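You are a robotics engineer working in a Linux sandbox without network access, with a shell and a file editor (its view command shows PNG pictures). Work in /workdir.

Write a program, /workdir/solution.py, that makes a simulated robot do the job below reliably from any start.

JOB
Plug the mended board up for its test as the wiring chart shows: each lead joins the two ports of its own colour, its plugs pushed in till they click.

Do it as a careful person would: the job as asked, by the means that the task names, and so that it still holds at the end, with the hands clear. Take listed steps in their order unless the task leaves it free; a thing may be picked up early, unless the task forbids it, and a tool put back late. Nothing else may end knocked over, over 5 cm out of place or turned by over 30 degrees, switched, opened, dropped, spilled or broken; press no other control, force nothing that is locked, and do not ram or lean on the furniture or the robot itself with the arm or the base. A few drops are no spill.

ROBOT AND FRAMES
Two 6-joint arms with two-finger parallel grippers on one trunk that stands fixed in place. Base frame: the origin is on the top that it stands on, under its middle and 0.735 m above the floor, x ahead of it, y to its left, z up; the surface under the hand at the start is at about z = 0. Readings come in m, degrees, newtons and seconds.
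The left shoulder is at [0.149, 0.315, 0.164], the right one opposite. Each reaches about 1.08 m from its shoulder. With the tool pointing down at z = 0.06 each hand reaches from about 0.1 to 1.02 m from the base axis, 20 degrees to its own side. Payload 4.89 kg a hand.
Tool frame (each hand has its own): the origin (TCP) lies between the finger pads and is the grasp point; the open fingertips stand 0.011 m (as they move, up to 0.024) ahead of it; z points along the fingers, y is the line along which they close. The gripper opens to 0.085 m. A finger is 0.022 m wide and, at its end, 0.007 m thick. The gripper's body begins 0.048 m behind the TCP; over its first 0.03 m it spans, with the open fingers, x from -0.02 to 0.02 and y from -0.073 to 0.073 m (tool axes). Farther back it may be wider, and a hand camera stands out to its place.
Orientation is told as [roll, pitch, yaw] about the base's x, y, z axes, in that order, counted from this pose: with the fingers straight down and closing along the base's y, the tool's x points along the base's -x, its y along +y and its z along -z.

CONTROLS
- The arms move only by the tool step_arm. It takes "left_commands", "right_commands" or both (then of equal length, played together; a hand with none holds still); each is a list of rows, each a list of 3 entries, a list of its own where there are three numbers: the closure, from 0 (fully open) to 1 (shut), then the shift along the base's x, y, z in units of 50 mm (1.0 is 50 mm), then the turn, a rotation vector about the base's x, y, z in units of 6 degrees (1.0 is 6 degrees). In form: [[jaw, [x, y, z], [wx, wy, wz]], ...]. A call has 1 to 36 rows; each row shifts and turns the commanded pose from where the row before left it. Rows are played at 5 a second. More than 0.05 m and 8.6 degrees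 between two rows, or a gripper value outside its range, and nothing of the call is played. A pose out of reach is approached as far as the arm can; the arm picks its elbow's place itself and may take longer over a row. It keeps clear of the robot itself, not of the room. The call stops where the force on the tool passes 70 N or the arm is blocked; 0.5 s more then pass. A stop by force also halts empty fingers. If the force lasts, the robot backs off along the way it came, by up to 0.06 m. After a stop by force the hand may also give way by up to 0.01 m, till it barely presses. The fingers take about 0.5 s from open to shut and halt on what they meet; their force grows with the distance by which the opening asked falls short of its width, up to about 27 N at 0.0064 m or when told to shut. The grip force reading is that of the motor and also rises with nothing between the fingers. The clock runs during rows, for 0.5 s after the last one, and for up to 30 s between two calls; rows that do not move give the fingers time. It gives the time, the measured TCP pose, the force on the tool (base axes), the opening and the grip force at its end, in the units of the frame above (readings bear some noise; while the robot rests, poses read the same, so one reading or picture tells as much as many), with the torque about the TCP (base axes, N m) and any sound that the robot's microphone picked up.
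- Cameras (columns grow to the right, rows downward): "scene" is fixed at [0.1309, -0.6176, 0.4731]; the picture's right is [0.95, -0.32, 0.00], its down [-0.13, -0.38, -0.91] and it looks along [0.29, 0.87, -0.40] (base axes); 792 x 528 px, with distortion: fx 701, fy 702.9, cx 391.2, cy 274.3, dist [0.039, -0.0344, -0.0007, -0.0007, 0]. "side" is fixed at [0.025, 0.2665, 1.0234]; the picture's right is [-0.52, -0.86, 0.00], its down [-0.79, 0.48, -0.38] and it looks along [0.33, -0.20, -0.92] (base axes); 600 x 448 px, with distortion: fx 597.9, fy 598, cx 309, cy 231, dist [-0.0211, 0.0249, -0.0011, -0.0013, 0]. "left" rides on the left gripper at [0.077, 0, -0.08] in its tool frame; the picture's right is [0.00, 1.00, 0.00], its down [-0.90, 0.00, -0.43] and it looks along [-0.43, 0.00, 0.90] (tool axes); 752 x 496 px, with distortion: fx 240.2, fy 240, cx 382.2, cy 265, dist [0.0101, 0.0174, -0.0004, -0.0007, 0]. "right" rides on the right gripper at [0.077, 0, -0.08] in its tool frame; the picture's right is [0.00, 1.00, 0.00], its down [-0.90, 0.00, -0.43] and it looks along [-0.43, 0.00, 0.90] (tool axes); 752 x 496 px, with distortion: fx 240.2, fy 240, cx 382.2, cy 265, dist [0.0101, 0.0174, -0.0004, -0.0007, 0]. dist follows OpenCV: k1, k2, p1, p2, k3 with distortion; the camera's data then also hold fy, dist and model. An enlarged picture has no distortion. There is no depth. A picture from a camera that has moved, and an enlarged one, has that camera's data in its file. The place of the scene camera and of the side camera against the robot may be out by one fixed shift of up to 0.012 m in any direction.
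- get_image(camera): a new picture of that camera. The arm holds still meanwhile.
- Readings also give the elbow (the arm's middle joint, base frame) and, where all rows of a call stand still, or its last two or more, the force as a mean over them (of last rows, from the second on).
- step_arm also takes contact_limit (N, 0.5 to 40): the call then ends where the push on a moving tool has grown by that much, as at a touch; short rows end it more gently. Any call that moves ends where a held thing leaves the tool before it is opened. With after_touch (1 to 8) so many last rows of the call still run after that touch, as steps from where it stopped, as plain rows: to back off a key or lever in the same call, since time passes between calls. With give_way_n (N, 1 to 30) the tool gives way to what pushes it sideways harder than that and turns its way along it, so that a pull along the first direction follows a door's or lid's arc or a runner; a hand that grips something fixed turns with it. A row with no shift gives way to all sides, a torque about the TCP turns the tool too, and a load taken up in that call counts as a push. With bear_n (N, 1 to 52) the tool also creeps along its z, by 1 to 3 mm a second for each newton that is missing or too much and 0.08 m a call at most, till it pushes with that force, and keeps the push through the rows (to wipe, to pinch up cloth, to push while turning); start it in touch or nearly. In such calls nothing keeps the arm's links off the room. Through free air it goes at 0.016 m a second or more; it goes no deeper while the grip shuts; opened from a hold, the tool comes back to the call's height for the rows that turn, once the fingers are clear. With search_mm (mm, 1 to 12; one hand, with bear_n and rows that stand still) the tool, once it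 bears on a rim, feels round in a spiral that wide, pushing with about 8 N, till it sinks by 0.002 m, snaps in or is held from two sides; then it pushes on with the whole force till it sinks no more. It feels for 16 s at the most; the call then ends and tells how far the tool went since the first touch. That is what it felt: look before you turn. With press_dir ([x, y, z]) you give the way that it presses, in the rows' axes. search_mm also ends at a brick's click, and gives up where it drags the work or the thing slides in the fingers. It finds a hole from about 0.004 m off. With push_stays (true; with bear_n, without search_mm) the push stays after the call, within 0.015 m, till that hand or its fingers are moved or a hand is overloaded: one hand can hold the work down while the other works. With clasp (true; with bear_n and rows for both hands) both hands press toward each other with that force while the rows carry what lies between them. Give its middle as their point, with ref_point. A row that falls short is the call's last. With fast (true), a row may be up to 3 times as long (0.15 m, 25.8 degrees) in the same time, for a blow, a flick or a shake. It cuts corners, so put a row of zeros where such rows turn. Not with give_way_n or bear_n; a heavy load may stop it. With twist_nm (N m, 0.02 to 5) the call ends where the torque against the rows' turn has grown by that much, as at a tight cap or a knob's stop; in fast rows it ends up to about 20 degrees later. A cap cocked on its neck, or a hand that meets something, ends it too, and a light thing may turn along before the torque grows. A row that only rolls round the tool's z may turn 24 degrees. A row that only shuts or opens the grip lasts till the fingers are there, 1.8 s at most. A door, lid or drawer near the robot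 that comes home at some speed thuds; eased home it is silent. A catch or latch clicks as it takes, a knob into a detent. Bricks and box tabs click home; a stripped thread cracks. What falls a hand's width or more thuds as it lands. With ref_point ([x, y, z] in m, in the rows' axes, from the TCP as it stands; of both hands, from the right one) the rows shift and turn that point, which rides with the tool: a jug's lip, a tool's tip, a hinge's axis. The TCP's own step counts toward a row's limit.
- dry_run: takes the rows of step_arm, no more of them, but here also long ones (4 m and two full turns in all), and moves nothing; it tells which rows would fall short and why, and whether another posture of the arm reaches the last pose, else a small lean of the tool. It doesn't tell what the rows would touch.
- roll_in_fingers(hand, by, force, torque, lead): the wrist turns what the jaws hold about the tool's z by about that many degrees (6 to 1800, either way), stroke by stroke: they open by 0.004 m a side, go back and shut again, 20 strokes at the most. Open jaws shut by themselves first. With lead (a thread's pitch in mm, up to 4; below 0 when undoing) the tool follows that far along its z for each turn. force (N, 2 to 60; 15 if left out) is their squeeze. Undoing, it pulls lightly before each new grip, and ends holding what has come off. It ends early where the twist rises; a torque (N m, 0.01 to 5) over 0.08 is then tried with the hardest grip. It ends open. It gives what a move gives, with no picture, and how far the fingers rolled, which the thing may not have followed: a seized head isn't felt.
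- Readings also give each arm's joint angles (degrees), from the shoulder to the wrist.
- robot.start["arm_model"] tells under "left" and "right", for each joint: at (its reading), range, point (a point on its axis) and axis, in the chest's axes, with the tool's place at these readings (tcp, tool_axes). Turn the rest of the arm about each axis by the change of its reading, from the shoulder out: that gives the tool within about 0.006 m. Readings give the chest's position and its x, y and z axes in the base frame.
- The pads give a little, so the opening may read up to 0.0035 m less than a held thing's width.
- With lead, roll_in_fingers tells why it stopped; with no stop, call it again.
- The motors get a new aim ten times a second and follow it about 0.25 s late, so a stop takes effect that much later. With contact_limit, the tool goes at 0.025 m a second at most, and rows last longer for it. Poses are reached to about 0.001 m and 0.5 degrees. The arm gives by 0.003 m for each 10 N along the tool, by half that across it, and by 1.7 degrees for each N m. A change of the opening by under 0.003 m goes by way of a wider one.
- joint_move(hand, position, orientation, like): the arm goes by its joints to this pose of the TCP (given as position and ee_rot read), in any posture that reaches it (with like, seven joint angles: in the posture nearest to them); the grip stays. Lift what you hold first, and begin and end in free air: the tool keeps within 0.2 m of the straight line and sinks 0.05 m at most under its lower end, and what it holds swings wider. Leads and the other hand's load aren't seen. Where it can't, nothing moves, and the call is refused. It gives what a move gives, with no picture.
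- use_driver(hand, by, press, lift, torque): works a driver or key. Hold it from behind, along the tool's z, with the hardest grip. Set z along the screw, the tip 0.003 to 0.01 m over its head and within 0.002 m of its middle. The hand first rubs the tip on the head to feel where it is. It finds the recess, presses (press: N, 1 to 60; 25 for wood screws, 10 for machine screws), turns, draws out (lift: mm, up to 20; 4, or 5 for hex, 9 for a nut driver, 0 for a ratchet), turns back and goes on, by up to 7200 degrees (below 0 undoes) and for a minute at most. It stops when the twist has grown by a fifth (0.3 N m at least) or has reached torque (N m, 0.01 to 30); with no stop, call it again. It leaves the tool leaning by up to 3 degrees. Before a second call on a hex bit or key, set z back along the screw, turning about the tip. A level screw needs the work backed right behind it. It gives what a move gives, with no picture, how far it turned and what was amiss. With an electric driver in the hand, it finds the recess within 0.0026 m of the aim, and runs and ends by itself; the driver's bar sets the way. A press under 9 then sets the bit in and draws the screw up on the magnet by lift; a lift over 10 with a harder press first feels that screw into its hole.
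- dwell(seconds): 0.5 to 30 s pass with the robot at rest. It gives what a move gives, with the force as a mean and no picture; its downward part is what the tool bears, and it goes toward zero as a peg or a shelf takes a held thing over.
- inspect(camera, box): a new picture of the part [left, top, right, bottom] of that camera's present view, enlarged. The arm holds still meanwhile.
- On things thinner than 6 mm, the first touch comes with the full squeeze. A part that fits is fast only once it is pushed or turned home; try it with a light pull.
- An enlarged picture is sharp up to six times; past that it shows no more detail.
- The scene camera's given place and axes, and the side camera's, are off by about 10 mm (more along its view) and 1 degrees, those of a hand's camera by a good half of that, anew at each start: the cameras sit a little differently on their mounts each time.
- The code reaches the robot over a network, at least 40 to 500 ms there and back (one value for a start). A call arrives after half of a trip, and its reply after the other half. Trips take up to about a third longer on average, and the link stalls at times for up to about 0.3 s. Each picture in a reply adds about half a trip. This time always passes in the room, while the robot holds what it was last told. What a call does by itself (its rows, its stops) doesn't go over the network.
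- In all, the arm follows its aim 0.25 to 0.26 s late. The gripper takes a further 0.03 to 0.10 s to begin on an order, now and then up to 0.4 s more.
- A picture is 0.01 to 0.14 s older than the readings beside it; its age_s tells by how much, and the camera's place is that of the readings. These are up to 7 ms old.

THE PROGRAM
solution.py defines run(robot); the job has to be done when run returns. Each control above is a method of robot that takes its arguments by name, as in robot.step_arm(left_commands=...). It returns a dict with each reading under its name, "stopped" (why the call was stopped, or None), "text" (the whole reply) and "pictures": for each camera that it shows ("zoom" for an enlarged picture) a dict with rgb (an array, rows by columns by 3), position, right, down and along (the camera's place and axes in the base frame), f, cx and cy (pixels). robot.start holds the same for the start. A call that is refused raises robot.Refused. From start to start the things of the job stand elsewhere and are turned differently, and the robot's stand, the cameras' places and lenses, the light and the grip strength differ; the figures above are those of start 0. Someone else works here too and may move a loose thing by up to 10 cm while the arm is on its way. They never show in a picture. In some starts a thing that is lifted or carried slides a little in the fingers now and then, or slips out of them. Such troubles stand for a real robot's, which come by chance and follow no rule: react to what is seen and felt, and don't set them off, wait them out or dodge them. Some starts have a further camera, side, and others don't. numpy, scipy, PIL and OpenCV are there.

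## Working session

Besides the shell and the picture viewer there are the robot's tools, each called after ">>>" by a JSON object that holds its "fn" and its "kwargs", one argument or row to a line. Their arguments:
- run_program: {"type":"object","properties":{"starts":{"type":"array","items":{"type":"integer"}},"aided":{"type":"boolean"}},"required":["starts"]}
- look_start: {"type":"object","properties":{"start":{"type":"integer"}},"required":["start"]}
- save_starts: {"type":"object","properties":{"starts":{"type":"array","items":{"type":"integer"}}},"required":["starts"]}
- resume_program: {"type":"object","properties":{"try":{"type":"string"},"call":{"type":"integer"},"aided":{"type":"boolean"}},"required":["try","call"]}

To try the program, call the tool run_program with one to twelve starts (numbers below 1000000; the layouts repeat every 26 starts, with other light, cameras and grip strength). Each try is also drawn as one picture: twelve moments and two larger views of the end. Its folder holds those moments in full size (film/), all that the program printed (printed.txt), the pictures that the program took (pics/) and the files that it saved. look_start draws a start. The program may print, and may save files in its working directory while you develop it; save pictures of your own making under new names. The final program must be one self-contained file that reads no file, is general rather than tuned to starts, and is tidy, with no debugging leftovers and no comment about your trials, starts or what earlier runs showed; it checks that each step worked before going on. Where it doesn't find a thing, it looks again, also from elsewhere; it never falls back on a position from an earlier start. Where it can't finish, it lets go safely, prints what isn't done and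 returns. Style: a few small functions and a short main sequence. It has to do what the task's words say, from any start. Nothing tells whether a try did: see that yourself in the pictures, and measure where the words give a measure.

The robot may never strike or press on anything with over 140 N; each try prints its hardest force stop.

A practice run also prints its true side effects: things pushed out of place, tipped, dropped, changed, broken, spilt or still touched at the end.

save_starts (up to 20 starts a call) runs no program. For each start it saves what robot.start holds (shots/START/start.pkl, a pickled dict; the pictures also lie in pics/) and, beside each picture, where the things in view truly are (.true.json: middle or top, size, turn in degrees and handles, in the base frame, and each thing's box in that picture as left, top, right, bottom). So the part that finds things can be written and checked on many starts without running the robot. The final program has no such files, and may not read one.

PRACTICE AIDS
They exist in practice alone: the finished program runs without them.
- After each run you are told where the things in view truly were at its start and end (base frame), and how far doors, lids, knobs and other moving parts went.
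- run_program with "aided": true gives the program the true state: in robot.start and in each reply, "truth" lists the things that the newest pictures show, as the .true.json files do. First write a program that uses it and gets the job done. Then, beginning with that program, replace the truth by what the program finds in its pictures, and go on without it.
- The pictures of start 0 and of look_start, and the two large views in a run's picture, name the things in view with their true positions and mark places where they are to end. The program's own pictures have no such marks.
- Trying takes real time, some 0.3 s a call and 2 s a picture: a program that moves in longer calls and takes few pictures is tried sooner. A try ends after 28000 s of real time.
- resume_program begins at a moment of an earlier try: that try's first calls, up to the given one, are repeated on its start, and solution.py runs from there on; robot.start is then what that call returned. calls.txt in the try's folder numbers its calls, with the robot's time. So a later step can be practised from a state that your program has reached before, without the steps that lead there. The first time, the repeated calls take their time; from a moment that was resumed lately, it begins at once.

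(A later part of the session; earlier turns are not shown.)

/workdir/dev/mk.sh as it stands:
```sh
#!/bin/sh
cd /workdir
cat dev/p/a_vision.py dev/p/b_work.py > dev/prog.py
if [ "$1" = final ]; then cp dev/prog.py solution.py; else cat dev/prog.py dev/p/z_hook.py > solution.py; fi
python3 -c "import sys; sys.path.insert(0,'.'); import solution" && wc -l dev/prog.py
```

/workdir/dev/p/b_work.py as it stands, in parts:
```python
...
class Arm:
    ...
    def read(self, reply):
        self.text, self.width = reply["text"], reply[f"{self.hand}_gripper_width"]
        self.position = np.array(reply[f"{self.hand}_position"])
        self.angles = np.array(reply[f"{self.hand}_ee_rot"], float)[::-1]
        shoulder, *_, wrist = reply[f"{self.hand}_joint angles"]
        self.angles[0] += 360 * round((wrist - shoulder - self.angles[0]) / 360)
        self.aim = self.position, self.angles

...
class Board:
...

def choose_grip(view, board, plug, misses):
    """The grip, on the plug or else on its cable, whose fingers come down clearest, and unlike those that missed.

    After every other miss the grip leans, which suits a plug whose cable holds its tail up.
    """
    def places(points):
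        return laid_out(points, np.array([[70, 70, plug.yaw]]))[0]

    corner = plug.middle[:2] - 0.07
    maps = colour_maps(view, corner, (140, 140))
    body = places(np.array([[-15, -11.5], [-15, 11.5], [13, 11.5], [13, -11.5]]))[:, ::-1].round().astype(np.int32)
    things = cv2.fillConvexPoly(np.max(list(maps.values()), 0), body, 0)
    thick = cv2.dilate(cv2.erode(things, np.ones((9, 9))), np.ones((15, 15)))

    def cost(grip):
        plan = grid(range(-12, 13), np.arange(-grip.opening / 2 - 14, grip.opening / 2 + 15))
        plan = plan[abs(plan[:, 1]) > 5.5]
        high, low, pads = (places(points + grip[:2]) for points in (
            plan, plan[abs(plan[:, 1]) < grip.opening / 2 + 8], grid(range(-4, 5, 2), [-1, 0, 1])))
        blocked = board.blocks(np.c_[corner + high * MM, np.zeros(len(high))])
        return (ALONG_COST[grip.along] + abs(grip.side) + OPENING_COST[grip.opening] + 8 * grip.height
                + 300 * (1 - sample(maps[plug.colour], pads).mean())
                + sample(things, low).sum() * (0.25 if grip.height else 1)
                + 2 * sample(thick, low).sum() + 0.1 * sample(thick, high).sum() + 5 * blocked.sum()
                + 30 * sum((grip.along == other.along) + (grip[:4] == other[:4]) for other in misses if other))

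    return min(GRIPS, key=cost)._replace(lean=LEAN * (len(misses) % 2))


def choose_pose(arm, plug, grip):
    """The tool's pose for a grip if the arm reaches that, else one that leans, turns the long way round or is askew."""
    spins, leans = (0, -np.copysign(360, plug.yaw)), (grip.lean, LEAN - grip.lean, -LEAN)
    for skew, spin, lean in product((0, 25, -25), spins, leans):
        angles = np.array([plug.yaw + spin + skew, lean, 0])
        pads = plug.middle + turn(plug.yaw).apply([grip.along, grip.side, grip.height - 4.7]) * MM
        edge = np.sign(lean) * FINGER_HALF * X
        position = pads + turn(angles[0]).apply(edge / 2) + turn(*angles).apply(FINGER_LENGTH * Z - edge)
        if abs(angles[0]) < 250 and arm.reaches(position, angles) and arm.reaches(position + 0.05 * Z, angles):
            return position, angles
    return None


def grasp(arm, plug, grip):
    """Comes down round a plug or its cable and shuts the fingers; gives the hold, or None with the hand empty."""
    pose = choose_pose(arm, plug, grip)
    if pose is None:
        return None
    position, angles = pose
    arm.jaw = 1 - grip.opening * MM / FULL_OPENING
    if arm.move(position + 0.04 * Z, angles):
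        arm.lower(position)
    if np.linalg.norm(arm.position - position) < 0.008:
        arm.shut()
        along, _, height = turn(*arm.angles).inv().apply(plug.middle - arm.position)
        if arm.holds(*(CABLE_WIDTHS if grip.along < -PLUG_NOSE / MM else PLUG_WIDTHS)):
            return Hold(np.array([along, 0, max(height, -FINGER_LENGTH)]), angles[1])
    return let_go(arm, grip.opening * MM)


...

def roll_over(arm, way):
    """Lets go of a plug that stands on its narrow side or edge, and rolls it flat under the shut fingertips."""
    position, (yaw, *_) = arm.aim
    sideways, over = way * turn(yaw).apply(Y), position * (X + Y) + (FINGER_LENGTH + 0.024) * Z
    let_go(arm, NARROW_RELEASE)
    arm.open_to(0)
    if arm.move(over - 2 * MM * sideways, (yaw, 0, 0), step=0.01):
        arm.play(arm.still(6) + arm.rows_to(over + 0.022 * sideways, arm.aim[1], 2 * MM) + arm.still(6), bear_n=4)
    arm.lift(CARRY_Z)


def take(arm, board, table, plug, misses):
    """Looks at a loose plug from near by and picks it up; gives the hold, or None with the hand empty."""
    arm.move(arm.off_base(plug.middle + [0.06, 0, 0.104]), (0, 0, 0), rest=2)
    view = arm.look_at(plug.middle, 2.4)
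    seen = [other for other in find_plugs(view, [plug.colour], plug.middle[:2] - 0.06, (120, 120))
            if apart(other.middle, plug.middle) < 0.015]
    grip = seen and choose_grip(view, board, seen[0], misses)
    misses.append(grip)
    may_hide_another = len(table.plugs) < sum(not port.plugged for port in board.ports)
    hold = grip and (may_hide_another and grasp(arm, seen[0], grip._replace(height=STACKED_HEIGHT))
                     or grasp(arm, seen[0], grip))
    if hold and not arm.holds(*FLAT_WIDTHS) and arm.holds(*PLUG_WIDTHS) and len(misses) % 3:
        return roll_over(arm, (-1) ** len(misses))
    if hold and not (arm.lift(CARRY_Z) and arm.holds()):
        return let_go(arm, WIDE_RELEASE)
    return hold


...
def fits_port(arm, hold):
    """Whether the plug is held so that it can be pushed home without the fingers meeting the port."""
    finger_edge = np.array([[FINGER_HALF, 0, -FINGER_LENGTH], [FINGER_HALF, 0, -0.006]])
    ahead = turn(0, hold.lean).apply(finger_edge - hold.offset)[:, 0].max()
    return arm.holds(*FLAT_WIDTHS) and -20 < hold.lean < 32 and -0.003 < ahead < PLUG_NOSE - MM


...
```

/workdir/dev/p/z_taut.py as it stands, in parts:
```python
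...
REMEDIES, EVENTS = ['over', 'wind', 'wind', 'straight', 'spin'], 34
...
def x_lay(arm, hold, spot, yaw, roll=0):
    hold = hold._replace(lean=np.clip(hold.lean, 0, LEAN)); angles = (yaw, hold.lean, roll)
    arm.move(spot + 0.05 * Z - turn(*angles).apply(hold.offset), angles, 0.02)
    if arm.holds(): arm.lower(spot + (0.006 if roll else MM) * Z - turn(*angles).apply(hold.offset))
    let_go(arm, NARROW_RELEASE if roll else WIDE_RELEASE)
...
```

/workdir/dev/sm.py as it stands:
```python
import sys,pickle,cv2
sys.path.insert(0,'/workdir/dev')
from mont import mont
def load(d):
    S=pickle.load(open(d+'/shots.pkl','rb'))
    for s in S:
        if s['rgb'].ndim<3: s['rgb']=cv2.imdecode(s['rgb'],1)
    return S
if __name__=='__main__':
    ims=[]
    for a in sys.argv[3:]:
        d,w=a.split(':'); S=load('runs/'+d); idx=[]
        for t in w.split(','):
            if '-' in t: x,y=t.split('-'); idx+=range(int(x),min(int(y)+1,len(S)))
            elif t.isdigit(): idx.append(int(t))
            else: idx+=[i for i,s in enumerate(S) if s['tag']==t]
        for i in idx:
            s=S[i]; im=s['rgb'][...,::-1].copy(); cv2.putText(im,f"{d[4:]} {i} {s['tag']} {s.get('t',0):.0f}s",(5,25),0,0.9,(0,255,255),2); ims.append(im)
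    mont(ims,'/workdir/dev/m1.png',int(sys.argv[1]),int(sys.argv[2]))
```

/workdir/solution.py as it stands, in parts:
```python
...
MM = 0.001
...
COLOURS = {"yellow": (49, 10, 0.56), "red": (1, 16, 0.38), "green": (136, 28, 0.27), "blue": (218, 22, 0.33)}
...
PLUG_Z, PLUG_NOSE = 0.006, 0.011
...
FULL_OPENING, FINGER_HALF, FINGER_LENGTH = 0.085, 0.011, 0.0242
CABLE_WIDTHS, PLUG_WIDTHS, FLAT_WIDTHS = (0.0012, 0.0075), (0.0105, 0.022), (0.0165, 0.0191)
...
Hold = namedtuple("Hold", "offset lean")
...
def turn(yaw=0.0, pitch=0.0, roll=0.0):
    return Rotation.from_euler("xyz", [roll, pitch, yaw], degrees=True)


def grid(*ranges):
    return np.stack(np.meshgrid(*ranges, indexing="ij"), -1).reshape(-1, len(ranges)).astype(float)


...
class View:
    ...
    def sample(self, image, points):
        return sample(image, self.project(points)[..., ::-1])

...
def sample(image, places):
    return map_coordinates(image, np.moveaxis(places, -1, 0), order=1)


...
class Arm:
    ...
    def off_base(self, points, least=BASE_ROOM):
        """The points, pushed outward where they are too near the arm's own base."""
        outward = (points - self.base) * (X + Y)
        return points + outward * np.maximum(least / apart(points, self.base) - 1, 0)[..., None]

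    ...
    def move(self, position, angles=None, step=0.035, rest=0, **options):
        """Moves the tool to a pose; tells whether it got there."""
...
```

```bash
cd /workdir && sed -n 255,302p dev/p/b_work.py; echo ------; cat dev/p/z_hook.py; echo ------; cat dev/p/z_taut.py; echo ------; cat dev/p/z_stress.py; echo -----; cat dev/p/z_slip.py
```

```text
def landing_spot(arm, board, table, colour, goal):
    """A place for the free plug of a hoisted lead, with a clear strip from there to the held plug's goal."""
    def cost(spots, crowding):
        return (4 * np.maximum(abs(apart(spots, goal) - 0.23) - 0.02, 0) + 2 * np.maximum((spots - goal)[:, 0], 0)
                - 0.3 * abs(spots - goal)[:, 1] + 2 * crowding(spots)
                + sum(crowding(spots + share * (goal - spots)) for share in (0.15, 0.3, 0.5, 0.7)))

    return best_spot(arm, board, table, colour, cost)


def stuck_port(board, table, effort):
    """The plugged port of a lead whose other plug isn't seen or can't be taken, if there is one."""
    for port in board.ports:
        unseen = all(plug.colour != port.colour for plug in table.plugs)
        if (port.plugged and board.free_ports(port.colour) and effort.turns[port.colour] < MOST_TURNS
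                and (unseen or len(effort.misses[port.colour]) >= MOST_MISSES)):
            return port
    return None


def next_step(arm, board, table, effort):
    """The plug to take next and its port (None if it is only to be moved aside); None if nothing can be done."""
    def urgency(plug):
        setbacks = len(effort.misses[plug.colour]) // MOST_MISSES
        return setbacks, len(board.free_ports(plug.colour)), len(earlier(plug.colour))

    def movable(plug):
        return effort.turns[plug.colour] < MOST_TURNS / 2 and len(effort.misses[plug.colour]) < MOST_MISSES

    if port := stuck_port(board, table, effort):
        return Plug(port.colour, port.seat, port.yaw, 1), port
    todo = [plug for plug in table.plugs if effort.turns[plug.colour] < MOST_TURNS]
    if not todo:
        return None
    ports = board.free_ports(min(todo, key=urgency).colour)
    plug, port = min((plug for plug in todo if plug.colour == ports[0].colour),
                     key=lambda plug: abs(plug.middle - ports[0].seat)[1]), ports[0]
    in_way = [other for other in todo if len(ports) == 2 and movable(other) and any(
        board.free_ports(colour) and board.under_lead(colour, other.middle, 0.018) for colour in earlier(other.colour))]
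    awkward = [other for other in partners(table, plug) if movable(other) and not tangled(table, plug)
               and (board.before([port], other.middle, 0.07, 0.035) or apart(other.middle, arm.base) < BASE_ROOM)]
    if in_way or awkward:
        port, plug = None, min(in_way or awkward, key=lambda plug: (
            -len(earlier(plug.colour)), parking_spot(arm, board, table, plug).cost))
    own = [plug] + partners(table, plug)
    return own[len(effort.misses[plug.colour]) // 2 % len(own)], port


------


# ================= development hook (not part of the final program)
import pickle, time as _time, traceback
np.set_printoptions(suppress=True, linewidth=200, precision=4)
RESUME = False
SHOTS, STATE = [], {"truth": None, "t": 0}
def log(*a): print(*a, file=open('log.txt', 'a'))
def _tp(colour=None):
    return [(t['name'][0], t['centre'], t['yaw'] + 90, t['tilt']) for t in STATE['truth'] or [] if t['name'].endswith(' plug') and (colour is None or t['name'].startswith(colour))]
def _near(colour, p):
    c = _tp(colour)
    return min(c, key=lambda t: np.linalg.norm(np.array(t[1]) - p)) if c else None
class _Robot:
    def __init__(s, r): s.r = r; s.start = r.start; s.Refused = r.Refused; s.n = 0
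    def __getattr__(s, k):
        f = getattr(s.r, k)
        def g(**kw):
            o = f(**kw)
            if k in ('get_image', 'inspect'):
                STATE['truth'] = o.get('truth'); STATE['pic'] = list(o['pictures'].values())[0]
            if k == 'step_arm':
                h = 'left' if 'left_commands' in kw else 'right'; STATE['t'] = o['time_s']
                ex = [l[:110] for l in o['text'].split('\n') if not l.startswith(('left_', 'right_', 'chest', 'time_s', 'truth')) and 'joints allow' not in l]
                log('    mv', o['time_s'], h[0], len(kw[h + '_commands']), np.array(o[h + '_position']), o[h + '_ee_rot'][::-1], o[h + '_gripper_width'], o[h + '_contact_force'], *ex)
            return o
        return g
def _wrap(name, show):
    f = globals()[name]
    def g(*a, **k):
        t = _time.process_time(); o = f(*a, **k); log(f"{name} t={STATE['t']}", show(o, *a), f"[{_time.process_time() - t:.1f}s]"); return o
    globals()[name] = g
def _shot(f):
    def g(arm, *a):
        v = f(arm, *a); import sys
        p = dict(v.picture); p['rgb'] = cv2.imencode('.png', p['rgb'])[1]
        p.update(tag=sys._getframe(1).f_code.co_name, truth=STATE['truth'], tcp=arm.position, rot=turn(*arm.angles).as_matrix(), width=arm.width, mount=arm.mount, t=STATE['t'], cam='left')
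        SHOTS.append(p); log(f"  shot {len(SHOTS) - 1} {p['tag']}"); return v
    return g
Arm.look, Arm.look_at = _shot(Arm.look), _shot(Arm.look_at)
def _p(p): return f"{p.colour[0]}({p.middle[0]:.3f},{p.middle[1]:.3f},{p.yaw:.0f}|{p.score:.2f})"
def _board(o, *a):
    if o: STATE['board'] = o; return f"{o.origin} {o.yaw:.2f} mount {a[0].mount}"
_wrap('find_board', _board)
_wrap('survey', lambda o, *a: ' '.join(map(_p, o.plugs)))
_wrap('next_step', lambda o, *a: o and f"{_p(o[0])} -> {o[1] and o[1].seat}")
_wrap('choose_grip', lambda o, v, b, p, f: f"{_p(p)} {tuple(o)} true {_near(p.colour, p.middle)}")
_wrap('choose_pose', lambda o, *a: o)
_wrap('take', lambda o, *a: o)
_wrap('unplug', lambda o, *a: o)
_wrap('lay_down', lambda o, a, h, s, *y: s)
_wrap('hoist', lambda o, a, h, l, g: f'{o} {l} {g}')
_wrap('roll_over', lambda o, a, w: f'{w}')
_wrap('held_pose', lambda o, v, c, p, r: f"{(o[0] * 1000).round(1)} {o[1]:.1f} n={o[2]} true {(t := _near(c, p)) and ((r.inv().apply(t[1] - p) * 1000).round(1), t[2:])}")
_wrap('plug_in', lambda o, a, h, p: f"{'OK' if p.plugged else 'FAILED'} {o}")
_wrap('plug_stands_out', lambda o, v, p: f"{p.colour} {o and round(o * 1000, 1)} seat {p.seat} true {_near(p.colour, p.seat)}")
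if RESUME:
    _fb = find_board
    def find_board(arm):
        b = _fb(arm); check_ports(arm, b); return b
_run = run
def run(robot):
    try: _run(_Robot(robot))
    except Exception: log(traceback.format_exc()); print(traceback.format_exc()[-600:])
    b = STATE.get('board')
    pickle.dump(SHOTS, open('shots.pkl', 'wb'))
    if b: pickle.dump([(p.colour, p.seat, p.yaw) for p in b.ports], open('ports.pkl', 'wb'))
------

# ---- development: remedies for a plug that lies on its narrow side, compared on leads kinked on purpose
REMEDIES, EVENTS = ['over', 'wind', 'wind', 'straight', 'spin'], 34
_plug_up = plug_up
def x_lay(arm, hold, spot, yaw, roll=0):
    hold = hold._replace(lean=np.clip(hold.lean, 0, LEAN)); angles = (yaw, hold.lean, roll)
    arm.move(spot + 0.05 * Z - turn(*angles).apply(hold.offset), angles, 0.02)
    if arm.holds(): arm.lower(spot + (0.006 if roll else MM) * Z - turn(*angles).apply(hold.offset))
    let_go(arm, NARROW_RELEASE if roll else WIDE_RELEASE)
def x_taut(arm, hold, seated, port):
    way = np.sign((port.seat - seated.seat)[1]) * Y - 0.2 * X + 0.25 * Z; way /= np.linalg.norm(way)
    yaw = np.degrees(np.arctan2(way[1], way[0]))
    carry(arm, hold, seated.seat - 0.02 * X + 0.2 * way, yaw)
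    ok = arm.move(arm.aim[0] + 0.2 * way, step=0.005, contact_limit=3)
    log('XPULL', ok, round(np.linalg.norm(arm.position - seated.seat), 3), arm.heard_pop); arm.look()
    arm.move(arm.position - 0.03 * way)
    x_lay(arm, hold, port.front - 0.04 * X + 0.05 * way * Y, 0.5 * yaw)
def experiment(arm, board, colour):
    rng = np.random.default_rng(int(abs(arm.mount[0]) * 1e7))
    seated = next(p for p in board.ports if p.plugged and p.colour == colour); port = board.free_ports(colour)[0]
    last, fails = 'none', 0
    for i in range(EVENTS):
        table = survey(arm, board, fails)
        plug = next((p for p in table.plugs if p.colour == colour), None)
        hold = plug and take(arm, board, table, plug, [None, None] if not fails else [Grip(-5, 0, 0, 34)] * (5 if fails % 2 else 2))
        if arm.heard_pop: log('XPOP after', last); return
        if not hold: fails += 1; log('XMISS'); continue
        fails = 0
        if arm.width < 0.008: x_lay(arm, hold, port.front - 0.03 * X, 0); log('XPINCH'); last = 'none'; continue
        flat = arm.holds(*FLAT_WIDTHS); log('XRES', last, 'flat' if flat else 'rolled', arm.width)
        side = np.sign((port.seat - seated.seat)[1])
        last = 'mess' if flat else REMEDIES[rng.integers(len(REMEDIES))]
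        if last == 'mess':
            spot = arm.off_base(seated.front + [-rng.uniform(0.02, 0.12), side * rng.uniform(-0.02, 0.14), 0], 0.3)
            x_lay(arm, hold, spot, rng.choice([-1, 1]) * rng.uniform(150, 235))
        elif last == 'spin':
            spot = arm.off_base(seated.front + [-rng.uniform(0.02, 0.12), side * rng.uniform(-0.02, 0.14), 0], 0.3)
            x_lay(arm, hold, spot, -np.sign(arm.aim[1][0]) * rng.uniform(90, 150))
        elif last == 'wind':
            top = seated.front + [-0.02, side * 0.02, 0.25]; th = rng.choice([-1, 1]) * 235
            arm.move(top, (0, 0, 0), 0.02); arm.move(top, (th, 0, 0)); arm.move(top, (0, 0, 0))
            x_lay(arm, hold, port.front - 0.02 * X + 0.03 * side * Y, 30 * side)
        elif last == 'straight':
            x_lay(arm, hold, seated.front + [-0.07, side * 0.255, 0], 100 * side)
        elif last == 'plain': x_lay(arm, hold, port.front - 0.04 * X + 0.05 * side * Y, 45 * side)
        elif last == 'tilt': x_lay(arm, hold, port.front - 0.04 * X + 0.05 * side * Y, 45 * side, rng.choice([-45, 45]))
        else:
            arm.lower(arm.aim[0] * (X + Y) + (FINGER_LENGTH + 2 * MM) * Z); STATE['peek'] = colour; roll_over(arm, rng.choice([-1, 1]))
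_lift = Arm.lift
def x_lift(arm, h):
    c = STATE.pop('peek', None)
    if not c: return _lift(arm, h)
    arm.look(); a = _near(c, arm.position); z = arm.position[2] - FINGER_LENGTH; r = _lift(arm, h); arm.look(); b = _near(c, arm.position)
    log('XPEEK', f"[tip{z * 1000:.0f},z{a[1][2] * 1000:.0f},z{b[1][2] * 1000:.0f}]"); return r
Arm.lift = x_lift
_deliver = deliver
def deliver(arm, board, table, plug, hold, port, effort):
    _deliver(arm, board, table, plug, hold, port, effort)
    subject = 'yellow'
    if plug.colour == subject and port and port.plugged and len(board.free_ports(subject)) == 1 and not STATE.get('x'):
        STATE['x'] = True; log('XSUBJECT', subject); experiment(arm, board, subject); raise StopIteration
def run(robot):
    try: _run(_Robot(robot))
    except StopIteration: pass
    except Exception: log(traceback.format_exc()); print(traceback.format_exc()[-400:])
    b = STATE.get('board'); pickle.dump(SHOTS, open('shots.pkl', 'wb')); pickle.dump([(p.colour, p.seat, p.yaw) for p in b.ports], open('ports.pkl', 'wb'))
------

_tangled = tangled
def tangled(table, plug):
    import sys
    return sys._getframe(1).f_code.co_name == 'deliver' and STATE.setdefault('h' + plug.colour, []).append(1) is None and len(STATE['h' + plug.colour]) <= (2 if plug.colour == 'blue' else 1) or _tangled(table, plug)
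-----

# ---- development: injected drops
_ga = _Robot.__getattr__
def _slip_getattr(s, k):
    f = _ga(s, k)
    if k != 'step_arm': return f
    def g(**kw):
        if 'rng' not in STATE: STATE['rng'] = np.random.default_rng(int(abs(s.start['left_position'][0] * 1e4 + s.start['right_position'][1] * 1e5)))
        rng, rows = STATE['rng'], kw.get('left_commands')
        if rows and len(kw) == 1 and rows[0][0] == 1 and STATE.get('w', 0) > 0.002 and STATE.get('w') < 0.023 and len(rows) > 1 and any(np.any(r[1]) for r in rows) and STATE.get('drops', 0) < 5 and rng.random() < 0.13:
            n = int(rng.integers(1, len(rows))); STATE['drops'] = STATE.get('drops', 0) + 1
            o = dict(f(left_commands=rows[:n] + [[0.55, [0, 0, 0], [0, 0, 0]]] * 3))
            o = dict(f(left_commands=[[1, [0, 0, 0], [0, 0, 0]]] * 3))
            log('INJECTED left the tool', np.array(o['left_position']), o['left_gripper_width'])
            o['text'] += ' left the tool'; o['stopped'] = 'left the tool'
        else: o = f(**kw)
        STATE['w'] = o['left_gripper_width']
        return o
    return g
_Robot.__getattr__ = _slip_getattr
```

```bash
cd /workdir && ls; ls runs 2>/dev/null | tail -30; cat dev/sum.py; cat dev/xsum.py; python3 dev/xsum.py 036 | tail -60
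```

```text
dev
pics
runs
shots
solution.py
start0
032_start129
032_start134
032_start137
032_start141
032_start144
032_start150
032_start155
033_start5200
033_start5201
033_start5202
033_start5203
033_start5204
033_start5205
033_start5206
033_start5207
033_start5208
033_start5209
033_start5210
033_start5211
034_start5211
035_start10
035_start13
035_start17
035_start2
035_start28
035_start36
036_start13
036_start17
036_start19
036_start2
import sys,re,glob
for d in sorted(sum([glob.glob(f'runs/{a}*') for a in sys.argv[1:]],[]),key=lambda d:(d[:8],int(d.split('start')[1]))):
    try: L=open(d+'/log.txt').read().split('\n')
    except Exception: print(d,'no log'); continue
    o='';
    for l in L:
        if l.startswith('next_step'):
            m=re.search(r't=(\S+) (\w)\(.*-> (\w+|\[)',l)
            o+=' '+(m[2].upper() if m[3]=='[' else m[2]) if m else ' NONE'
        if l.startswith('choose_grip'):
            g=eval(re.search(r'\) (\(.*?\)) true',l)[1])
            if g[0]!=-5 or g[2] or g[3]!=34: o+=f"({g[0]},{g[2]},{g[3]})"
        if l.startswith('choose_pose'):
            if ' None' in l: o+='[nopose]'
            else:
                a=[float(x) for x in re.findall(r'array\(\[(.*?)\]',l)[1].split(',')]
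                if a[1]: o+=f'[lean{a[1]:.0f}]'
                if abs(a[0])>120: o+=f'[yaw{a[0]:.0f}]'
        if l.startswith('take') and 'Hold' not in l: o+='!miss@'+re.search(r't=(\d+)',l)[1]
        if l.startswith('unplug'): o+='[unplug]' if 'Hold' in l else '[unplug!]'
        if l.startswith('hoist'): o+='^' if 'True' in l else '^!'
        if l.startswith('roll_over'): o+='!roll'+('+' if l.split()[2]=='1' else '-')
        if 'leant' in l: o+='!!LEANT'
        if 'passed its limit' in l: o+='!!FORCE'
        if l.startswith('held_pose'):
            n=int(re.search(r'n=(\d+)',l)[1]); p=float(re.search(r'\] (\S+) n=',l)[1])
            o+='.' if n>=8 and abs(p)<6 else f'<n{n},p{p:.0f}>'
        if l.startswith('plug_in') and 'FAILED' in l: o+='!fail@'+re.search(r't=(\d+)',l)[1]
        if l.startswith('plug_stands_out'):
            v=l.split()[3]; o+=' '+v if v=='None' or abs(float(v))>.8 else '+'
        if 'left the tool' in l: o+='!DROP'
        if 'out of reach' in l: o+='!reach'
        if 'pop' in l: o+='!pop'
        if 'thud' in l: o+='!thud'
        if l.startswith('    mv') and 'stopped' in l and 'snap' not in l and 'left the tool' not in l: o+='!stop' if 'first touch' not in l else '!nosnap'
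        if 'Traceback' in l: o+=' CRASH'
    print(d[5:],o)
import sys,glob,re,collections
C=collections.Counter()
for d in sorted(sum([glob.glob(f'runs/{a}*') for a in sys.argv[1:]],[])):
    o=''
    for l in open(d+'/log.txt'):
        w=l.split()
        if l.startswith('XRES'): o+=f" {w[1]}>{float(w[3])*1000:.0f}"; C[w[1],w[2]]+=1
        elif l.startswith('XPULL'): o+=f" ({w[2]})"
        elif l.startswith('XPEEK'): o+=' '+w[1]
        elif l.startswith('X'): o+=' '+' '.join(w)[1:]
        if 'passed its limit' in l: o+='!!FORCE'
        if 'leant' in l: o+='!!LEANT'
    print(d[5:],o)
print(sorted(C.items()))
036_start13  SUBJECT yellow none>18 mess>18 mess>18 mess>21 spin>18 mess>12 POP after straight
036_start17  SUBJECT yellow none>18 mess>19 straight>20 spin>21 wind>18 mess>21 wind>20 wind>12 straight>12 straight>12 [tip2,z10,z10] over>12 wind>12 wind>12 wind>12 spin>12 [tip13,z9,z11] over>12 spin>21 spin>12 spin>18 mess>20 spin>12 straight>12 spin>12 spin>18 mess>20 spin>12 spin>21 wind>12 [tip19,z10,z10] over>12!!FORCE [tip18,z9,z10] over>12 spin>12 straight>12 wind>12 spin>18
036_start19  SUBJECT yellow none>18 mess>18 mess>21 straight>18 mess>12 straight>20 wind>18 mess>12 wind>18 mess>12 wind>18 mess>18 mess>18 POP after mess
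036_start2  SUBJECT yellow none>18 mess>18 mess>18 mess>21 wind>18 mess>12 wind>12 spin>18 mess>18 mess>18 mess>18 mess>18 mess>18 mess>21 wind>20 spin>18 mess>18 mess>20 [tip-0,z12,z12] over>21 wind>18 mess>21 spin>21 wind>12 straight>20 spin>12 straight>12 [tip18,z10,z9] over>12 straight>12 wind>12 straight>12 straight>12 wind>12 straight>12 spin>18
[(('mess', 'flat'), 13), (('mess', 'rolled'), 15), (('none', 'flat'), 4), (('over', 'rolled'), 6), (('spin', 'flat'), 7), (('spin', 'rolled'), 11), (('straight', 'flat'), 1), (('straight', 'rolled'), 12), (('wind', 'flat'), 6), (('wind', 'rolled'), 12)]
```

```bash
cd /workdir && python3 - <<'EOF'
import re
p='dev/p/b_work.py'; s=open(p).read()
a=s.index('def roll_over'); b=s.index('def take(')
s=s[:a]+s[b:]
s=s.replace('''    if hold and not arm.holds(*FLAT_WIDTHS) and arm.holds(*PLUG_WIDTHS) and len(misses) % 3:
        return roll_over(arm, (-1) ** len(misses))
''','')
s=s.replace('''    thick = cv2.dilate(cv2.erode(things, np.ones((9, 9))), np.ones((15, 15)))
''','''    thick = cv2.dilate(cv2.erode(things, np.ones((9, 9))), np.ones((15, 15)))
    top = places(grid(range(-10, 10), range(-6, 7)))
    covered = sum(sample(maps[colour], top).sum() for colour in COLOURS if colour != plug.colour)
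''')
s=s.replace('''                + 300 * (1 - sample(maps[plug.colour], pads).mean())
''','''                + 300 * (1 - sample(maps[plug.colour], pads).mean()) + 4 * covered * on_body(grip)
''')
s=s.replace('''def choose_grip(view''','''def on_body(grip):
    return grip.along * MM > -PLUG_NOSE


def choose_grip(view''')
s=s.replace("if arm.holds(*(CABLE_WIDTHS if grip.along < -PLUG_NOSE / MM else PLUG_WIDTHS)):","if arm.holds(*(PLUG_WIDTHS if on_body(grip) else CABLE_WIDTHS)):")
open(p,'w').write(s)
EOF
dev/mk.sh final && python3 - <<'EOF'
import sys; sys.path.insert(0,'/workdir')
from solution import *
class A:
    def holds(s,*a): return True
for div in (2,4,1e9):
  for along in (-3,-5,-10):
    for lean in (0,25):
        angles=np.array([0,lean,0]); mid=np.array([0,0,PLUG_Z])
        pads=mid+np.array([along,0,-4.7])*MM; edge=np.sign(lean)*FINGER_HALF*X
        pos=pads+edge/div+turn(*angles).apply(FINGER_LENGTH*Z-edge)
        off=turn(*angles).inv().apply(mid-pos); off[2]=max(off[2],-FINGER_LENGTH)
        fe=np.array([[FINGER_HALF,0,-FINGER_LENGTH],[FINGER_HALF,0,-0.006],[-FINGER_HALF,0,-FINGER_LENGTH]])
        print(div,along,lean,(turn(0,lean).apply(fe-off)[:,[0,2]]*1000).round(1).tolist(),fits_port(A(),Hold(off,lean)))
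EOF
cat dev/t_grip2.py
```

```text
838 dev/prog.py
2 -3 0 [[8.0, -4.7], [8.0, 13.5], [-14.0, -4.7]] True
2 -3 25 [[2.5, -4.7], [10.2, 11.8], [-17.4, 4.6]] False
2 -5 0 [[6.0, -4.7], [6.0, 13.5], [-16.0, -4.7]] True
2 -5 25 [[0.5, -4.7], [8.2, 11.8], [-19.4, 4.6]] True
2 -10 0 [[1.0, -4.7], [1.0, 13.5], [-21.0, -4.7]] True
2 -10 25 [[-4.5, -4.7], [3.2, 11.8], [-24.4, 4.6]] True
4 -3 0 [[8.0, -4.7], [8.0, 13.5], [-14.0, -4.7]] True
4 -3 25 [[-0.3, -4.7], [7.4, 11.8], [-20.2, 4.6]] True
4 -5 0 [[6.0, -4.7], [6.0, 13.5], [-16.0, -4.7]] True
4 -5 25 [[-2.2, -4.7], [5.4, 11.8], [-22.2, 4.6]] True
4 -10 0 [[1.0, -4.7], [1.0, 13.5], [-21.0, -4.7]] True
4 -10 25 [[-7.3, -4.7], [0.4, 11.8], [-27.2, 4.6]] True
1000000000.0 -3 0 [[8.0, -4.7], [8.0, 13.5], [-14.0, -4.7]] True
1000000000.0 -3 25 [[-3.0, -4.7], [4.7, 11.8], [-22.9, 4.6]] True
1000000000.0 -5 0 [[6.0, -4.7], [6.0, 13.5], [-16.0, -4.7]] True
1000000000.0 -5 25 [[-5.0, -4.7], [2.7, 11.8], [-24.9, 4.6]] True
1000000000.0 -10 0 [[1.0, -4.7], [1.0, 13.5], [-21.0, -4.7]] True
1000000000.0 -10 25 [[-10.0, -4.7], [-2.3, 11.8], [-29.9, 4.6]] True
import sys,pickle,cv2,glob,re; sys.path[:0]=['/workdir/dev','/tmp']
import numpy as np, old, prog as new
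from sm import load
n=0
for d in sorted(glob.glob('runs/030*')+glob.glob('runs/029*')):
    S=load(d); P=pickle.load(open(d+'/ports.pkl','rb')); L=open(d+'/log.txt').read()
    P=sorted(P,key=lambda p:p[1][1]); labels=np.array([p[1]+[.021,0,0] for p in P]); B=new.Board([p[0] for p in P],labels)
    for m in re.finditer(r'shot (\d+) take\nchoose_grip t=\S+ (\w)\((\S+?),(\S+?),(\S+?)\|',L):
        s=S[int(m[1])]; v=new.View(s,s['mount']); col=[c for c in new.COLOURS if c[0]==m[2]][0]
        p=new.Plug(col,np.array([float(m[3]),float(m[4]),.006]),float(m[5]),1)
        a,b=old.choose_grip(v,B,p,[]),new.choose_grip(v,B,p,[]); n+=1
        if tuple(a)!=tuple(b): print(d[5:],m[1],col,tuple(a)[:4],tuple(b)[:4])
print(n)
```

```bash
cd /workdir && sed -i 's|apply(edge / 2) + turn|apply(edge / 4) + turn|' dev/p/b_work.py && dev/mk.sh final && cp dev/solution_v6.py /tmp/old.py && sed -i "s|glob.glob('runs/030\*')+glob.glob('runs/029\*')|sum((glob.glob(f'runs/{a}*') for a in sys.argv[1:]),[])|" dev/t_grip2.py && time python3 dev/t_grip2.py 030 031 032 029
```

```text
838 dev/prog.py
514
real	3m0.414s
user	2m57.113s
sys	0m1.115s
```

```bash
cd /workdir && sed -i "/^_wrap('roll_over'/d" dev/p/z_hook.py && python3 - <<'EOF'
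s=open('dev/p/z_taut.py').read()
s=s.replace("REMEDIES, EVENTS = ['over', 'wind', 'wind', 'straight', 'spin'], 34","REMEDIES, EVENTS = ['combo', 'droop', 'rollhand', 'noseup'], 36")
a=s.index("        elif last == 'spin':"); b=s.index("_deliver = deliver")
s=s[:a]+'''        else:
            way = rng.choice([-1, 1]); top = (seated.front + port.front) / 2 + 0.22 * Z
            spot = arm.off_base(port.front - rng.uniform(0.02, 0.06) * X)
            arm.move(top, (arm.aim[1][0], 0, 0), 0.02)
            if last == 'combo':
                arm.move(top, (235 * way, 0, 0)); x_lay(arm, hold, spot, -100 * way)
            elif last == 'droop':
                arm.move(top + 0.05 * Z, (0, 60, 0), rest=5); arm.move(top, (0, 0, 0)); x_lay(arm, hold, spot, 30 * side)
            elif last == 'noseup':
                arm.move(top, (0, -45, 0)); arm.move(top, (200 * way, -45, 0)); arm.move(top, (200 * way, 0, 0)); x_lay(arm, hold, spot, 100 * way)
            elif last == 'rollhand':
                arm.move(top, (0, 0, 0)); arm.move(top, (0, 0, 90 * way), rest=5); arm.move(top, (0, 0, 45 * way)); x_lay(arm, hold, spot, 0, 45 * way)
'''+s[b:]
s=s.replace("rng.uniform(150, 235))","rng.uniform(170, 235))")
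open('dev/p/z_taut2.py','w').write(s)
EOF
dev/mk.sh && cat dev/p/z_taut2.py >> solution.py && python3 -c "import solution"
```

```text
838 dev/prog.py
```

>>> {"fn": "run_program", "kwargs": {
  "starts": [2,13,17,19,28,43],
  "aided": true
}}

```text
start 2: the program ran to its end; ended at 763 s after 411 calls; force stops 0; side effects: rig sensor lead a is still touched; picture: runs/037_start2/film.png
truly, at the start (base frame, m): blue lead middle [0.283, 0.191, 0.003]; blue plug middle [0.38, 0.22, 0.006], turned -88.0 degrees; blue plug middle [0.382, 0.168, 0.006], turned -88.0 degrees; green lead middle [0.267, 0.429, 0.003]; green plug middle [0.367, 0.412, 0.006], turned -115.0 degrees; green plug middle [0.345, 0.365, 0.006], turned -115.0 degrees; yellow lead middle [0.238, 0.05, 0.003]; yellow plug middle [0.339, 0.06, 0.006], turned -99.0 degrees; yellow plug middle [0.33, 0.009, 0.006], turned -99.0 degrees; red lead middle [0.249, 0.334, 0.003]; red plug middle [0.345, 0.302, 0.006], turned -124.0 degrees; red plug middle [0.317, 0.259, 0.006], turned -124.0 degrees; red scrap tray middle [0.37, 0.645, 0.014], turned -90.0 degrees; blue relay middle [0.375, -0.2, 0.014], turned -90.0 degrees; round buzzer middle [0.32, -0.2, 0.011], turned -90.0 degrees; wiring chart middle [0.646, 0.252, 0.133], turned -89.0 degrees
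truly, at the end (base frame, m): blue lead middle [0.189, 0.229, 0.003]; blue plug middle [0.297, 0.204, 0.006], turned -115.0 degrees; blue plug middle [0.249, 0.158, 0.006], turned -112.0 degrees; green lead middle [0.267, 0.429, 0.003]; green plug middle [0.367, 0.412, 0.006], turned -115.0 degrees; green plug middle [0.345, 0.365, 0.006], turned -115.0 degrees; yellow lead middle [0.339, 0.138, 0.023]; yellow plug middle [0.389, 0.248, 0.065], turned -71.0 degrees; yellow plug middle [0.356, 0.069, 0.01], turned 61.0 degrees; red lead middle [0.249, 0.334, 0.003]; red plug middle [0.345, 0.302, 0.006], turned -124.0 degrees; red plug middle [0.317, 0.259, 0.006], turned -124.0 degrees; wiring chart middle [0.646, 0.252, 0.133], turned -89.0 degrees; white block capacitor middle [0.375, -0.27, 0.018], turned -90.0 degrees; power board leaflet middle [0.599, -0.44, 0.133], turned -90.0 degrees; finned heat sink middle [0.265, -0.255, 0.02], turned -90.0 degrees

start 13: the program ran to its end; ended at 904 s after 421 calls; force stops 0; side effects: none; picture: runs/037_start13/film.png
truly, at the start (base frame, m): blue lead middle [0.236, 0.136, 0.003]; blue plug middle [0.336, 0.141, 0.006], turned -102.0 degrees; blue plug middle [0.326, 0.091, 0.006], turned -102.0 degrees; green lead middle [0.242, 0.387, 0.003]; green plug middle [0.337, 0.421, 0.006], turned -86.0 degrees; green plug middle [0.341, 0.369, 0.006], turned -86.0 degrees; yellow lead middle [0.251, -0.017, 0.003]; yellow plug middle [0.35, 0.006, 0.006], turned -92.0 degrees; yellow plug middle [0.348, -0.046, 0.006], turned -92.0 degrees; red lead middle [0.281, 0.279, 0.003]; red plug middle [0.375, 0.316, 0.006], turned -83.0 degrees; red plug middle [0.381, 0.265, 0.006],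 turned -83.0 degrees; wiring chart middle [0.646, 0.156, 0.133], turned -89.0 degrees; red scrap tray middle [0.37, 0.595, 0.014], turned -90.0 degrees; burnt stator middle [0.285, 0.715, 0.019], turned -90.0 degrees; new copper stator middle [0.46, 0.715, 0.019], turned -90.0 degrees
truly, at the end (base frame, m): blue lead middle [0.128, 0.101, 0.003]; blue plug middle [0.22, 0.141, 0.006], turned -87.0 degrees; blue plug middle [0.23, 0.086, 0.006], turned -81.0 degrees; green lead middle [0.242, 0.387, 0.003]; green plug middle [0.337, 0.421, 0.006], turned -86.0 degrees; green plug middle [0.341, 0.369, 0.006], turned -86.0 degrees; yellow lead middle [0.282, 0.1, 0.013]; yellow plug middle [0.332, -0.018, 0.009], turned -149.0 degrees; yellow plug middle [0.252, 0.11, 0.009], turned 83.0 degrees; red lead middle [0.281, 0.279, 0.003]; red plug middle [0.375, 0.316, 0.006], turned -83.0 degrees; red plug middle [0.381, 0.265, 0.006], turned -83.0 degrees; white block capacitor middle [0.375, -0.32, 0.018], turned -90.0 degrees; finned heat sink middle [0.265, -0.305, 0.02], turned -90.0 degrees; blue parts carrier middle [0.32, -0.285, 0.005], turned -90.0 degrees; blue relay middle [0.375, -0.25, 0.014], turned -90.0 degrees

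start 17: the program ran to its end; ended at 603 s after 269 calls; force stops 0; side effects: rig sensor lead a is still touched; picture: runs/037_start17/film.png
truly, at the start (base frame, m): blue lead middle [0.223, 0.207, 0.003]; blue plug middle [0.324, 0.203, 0.006], turned -107.0 degrees; blue plug middle [0.309, 0.153, 0.006], turned -107.0 degrees; green lead middle [0.253, 0.381, 0.003]; green plug middle [0.329, 0.447, 0.006], turned -64.0 degrees; green plug middle [0.352, 0.401, 0.006], turned -64.0 degrees; yellow lead middle [0.294, 0.03, 0.003]; yellow plug middle [0.382, 0.08, 0.006], turned -75.0 degrees; yellow plug middle [0.395, 0.03, 0.006], turned -75.0 degrees; red lead middle [0.294, 0.291, 0.003]; red plug middle [0.379, 0.345, 0.006], turned -73.0 degrees; red plug middle [0.395, 0.295, 0.006], turned -73.0 degrees; red scrap tray middle [0.37, 0.645, 0.014], turned -90.0 degrees; new copper stator middle [0.46, 0.765, 0.019], turned -90.0 degrees; blue relay middle [0.375, -0.2, 0.014], turned -90.0 degrees; wiring chart middle [0.646, 0.248, 0.133], turned -90.0 degrees
truly, at the end (base frame, m): blue lead middle [0.123, 0.146, 0.003]; blue plug middle [0.219, 0.17, 0.006], turned -91.0 degrees; blue plug middle [0.222, 0.105, 0.006], turned -102.0 degrees; green lead middle [0.253, 0.381, 0.003]; green plug middle [0.329, 0.447, 0.006], turned -64.0 degrees; green plug middle [0.352, 0.401, 0.006], turned -64.0 degrees; yellow lead middle [0.344, 0.085, 0.024]; yellow plug middle [0.418, 0.159, 0.059], turned -75.0 degrees; yellow plug middle [0.335, 0.084, 0.021], turned -38.0 degrees; red lead middle [0.293, 0.292, 0.003]; red plug middle [0.379, 0.345, 0.006], turned -73.0 degrees; red plug middle [0.395, 0.295, 0.006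], turned -73.0 degrees; wiring chart middle [0.646, 0.248, 0.133], turned -90.0 degrees; blue relay middle [0.375, -0.2, 0.014], turned -90.0 degrees; white block capacitor middle [0.375, -0.27, 0.018], turned -90.0 degrees; power board leaflet middle [0.599, -0.44, 0.133], turned -90.0 degrees

start 19: the program ran to its end; ended at 904 s after 515 calls; force stops 0; side effects: none; picture: runs/037_start19/film.png
truly, at the start (base frame, m): blue lead middle [0.318, 0.316, 0.003]; blue plug middle [0.415, 0.352, 0.006], turned -124.0 degrees; blue plug middle [0.386, 0.308, 0.006], turned -124.0 degrees; green lead middle [0.232, 0.434, 0.003]; green plug middle [0.307, 0.501, 0.006], turned -63.0 degrees; green plug middle [0.331, 0.455, 0.006], turned -63.0 degrees; yellow lead middle [0.296, 0.083, 0.003]; yellow plug middle [0.392, 0.049, 0.006], turned -125.0 degrees; yellow plug middle [0.362, 0.006, 0.006], turned -125.0 degrees; red lead middle [0.253, 0.348, 0.003]; red plug middle [0.336, 0.405, 0.006], turned -70.0 degrees; red plug middle [0.353, 0.357, 0.006], turned -70.0 degrees; wiring chart middle [0.646, 0.277, 0.133], turned -91.0 degrees; burnt stator middle [0.285, 0.815, 0.019], turned -90.0 degrees; blue relay middle [0.375, -0.15, 0.014], turned -90.0 degrees; round buzzer middle [0.32, -0.15, 0.011], turned -90.0 degrees
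truly, at the end (base frame, m): blue lead middle [0.288, 0.048, 0.003]; blue plug middle [0.206, -0.037, 0.006], turned 75.0 degrees; blue plug middle [0.233, 0.141, 0.006], turned 1.0 degrees; green lead middle [0.232, 0.434, 0.003]; green plug middle [0.307, 0.501, 0.006], turned -63.0 degrees; green plug middle [0.331, 0.455, 0.006], turned -63.0 degrees; yellow lead middle [0.381, 0.188, 0.025]; yellow plug middle [0.427, 0.248, 0.034], turned -92.0 degrees; yellow plug middle [0.397, 0.231, 0.006], turned -125.0 degrees; red lead middle [0.253, 0.348, 0.003]; red plug middle [0.336, 0.405, 0.006], turned -70.0 degrees; red plug middle [0.353, 0.357, 0.006], turned -70.0 degrees; wiring chart middle [0.646, 0.277, 0.133], turned -91.0 degrees; power board leaflet middle [0.599, -0.39, 0.133], turned -90.0 degrees; blue relay middle [0.375, -0.15, 0.014], turned -90.0 degrees; white block capacitor middle [0.375, -0.22, 0.018], turned -90.0 degrees

start 28: the program ran to its end; ended at 1110 s after 528 calls; force stops 2, the hardest at 162 N; side effects: rig sensor lead b is still touched; rig sensor lead is still touched; picture: runs/037_start28/film.png
truly, at the start (base frame, m): blue lead middle [0.283, 0.191, 0.003]; blue plug middle [0.38, 0.22, 0.006], turned -88.0 degrees; blue plug middle [0.382, 0.168, 0.006], turned -88.0 degrees; green lead middle [0.268, 0.429, 0.003]; green plug middle [0.367, 0.412, 0.006], turned -115.0 degrees; green plug middle [0.345, 0.365, 0.006], turned -115.0 degrees; yellow lead middle [0.238, 0.05, 0.003]; yellow plug middle [0.339, 0.06, 0.006], turned -99.0 degrees; yellow plug middle [0.33, 0.009, 0.006], turned -99.0 degrees; red lead middle [0.25, 0.334, 0.003]; red plug middle [0.345, 0.302,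 0.006], turned -124.0 degrees; red plug middle [0.317, 0.259, 0.006], turned -124.0 degrees; red scrap tray middle [0.37, 0.645, 0.014], turned -90.0 degrees; new copper stator middle [0.46, 0.765, 0.019], turned -90.0 degrees; burnt stator middle [0.285, 0.765, 0.019], turned -90.0 degrees; blue relay middle [0.375, -0.2, 0.014], turned -90.0 degrees
truly, at the end (base frame, m): blue lead middle [0.103, 0.133, 0.003]; blue plug middle [0.189, 0.162, 0.006], turned -90.0 degrees; blue plug middle [0.204, 0.145, 0.006], turned -66.0 degrees; green lead middle [0.268, 0.429, 0.003]; green plug middle [0.367, 0.412, 0.006], turned -115.0 degrees; green plug middle [0.345, 0.365, 0.006], turned -115.0 degrees; yellow lead middle [0.351, 0.23, 0.052]; yellow plug middle [0.413, 0.234, 0.006], turned -87.0 degrees; yellow plug middle [0.378, 0.204, 0.056], turned -74.0 degrees; red lead middle [0.25, 0.334, 0.003]; red plug middle [0.345, 0.302, 0.006], turned -124.0 degrees; red plug middle [0.317, 0.259, 0.006], turned -124.0 degrees; wiring chart middle [0.646, 0.252, 0.133], turned -89.0 degrees; white block capacitor middle [0.375, -0.27, 0.018], turned -90.0 degrees; power board leaflet middle [0.599, -0.44, 0.133], turned -90.0 degrees; finned heat sink middle [0.265, -0.255, 0.02], turned -90.0 degrees

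start 43: the program ran to its end; ended at 1262 s after 609 calls; force stops 0; side effects: rig sensor lead a is still touched; picture: runs/037_start43/film.png
truly, at the start (base frame, m): blue lead middle [0.223, 0.207, 0.003]; blue plug middle [0.324, 0.203, 0.006], turned -107.0 degrees; blue plug middle [0.309, 0.153, 0.006], turned -107.0 degrees; green lead middle [0.253, 0.381, 0.003]; green plug middle [0.329, 0.447, 0.006], turned -64.0 degrees; green plug middle [0.352, 0.401, 0.006], turned -64.0 degrees; yellow lead middle [0.294, 0.03, 0.003]; yellow plug middle [0.382, 0.08, 0.006], turned -75.0 degrees; yellow plug middle [0.395, 0.03, 0.006], turned -75.0 degrees; red lead middle [0.294, 0.291, 0.003]; red plug middle [0.379, 0.345, 0.006], turned -73.0 degrees; red plug middle [0.395, 0.295, 0.006], turned -73.0 degrees; burnt stator middle [0.285, 0.765, 0.019], turned -90.0 degrees; new copper stator middle [0.46, 0.765, 0.019], turned -90.0 degrees; red scrap tray middle [0.37, 0.645, 0.014], turned -90.0 degrees; wiring chart middle [0.646, 0.248, 0.133], turned -90.0 degrees
truly, at the end (base frame, m): blue lead middle [0.122, 0.147, 0.003]; blue plug middle [0.218, 0.17, 0.006], turned -92.0 degrees; blue plug middle [0.221, 0.104, 0.006], turned -103.0 degrees; green lead middle [0.253, 0.381, 0.003]; green plug middle [0.329, 0.447, 0.006], turned -64.0 degrees; green plug middle [0.352, 0.401, 0.006], turned -64.0 degrees; yellow lead middle [0.349, 0.066, 0.022]; yellow plug middle [0.406, 0.09, 0.055], turned 177.0 degrees; yellow plug middle [0.355, 0.096, 0.013], turned 59.0 degrees; red lead middle [0.292, 0.297, 0.003]; red plug middle [0.38, 0.345, 0.006], turned -74.0 degrees; red plug middle [0.395, 0.295, 0.006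], turned -77.0 degrees; wiring chart middle [0.646, 0.248, 0.133], turned -90.0 degrees; blue relay middle [0.375, -0.2, 0.014], turned -90.0 degrees; round buzzer middle [0.32, -0.2, 0.011], turned -90.0 degrees; blue parts carrier middle [0.32, -0.235, 0.005], turned -90.0 degrees
```

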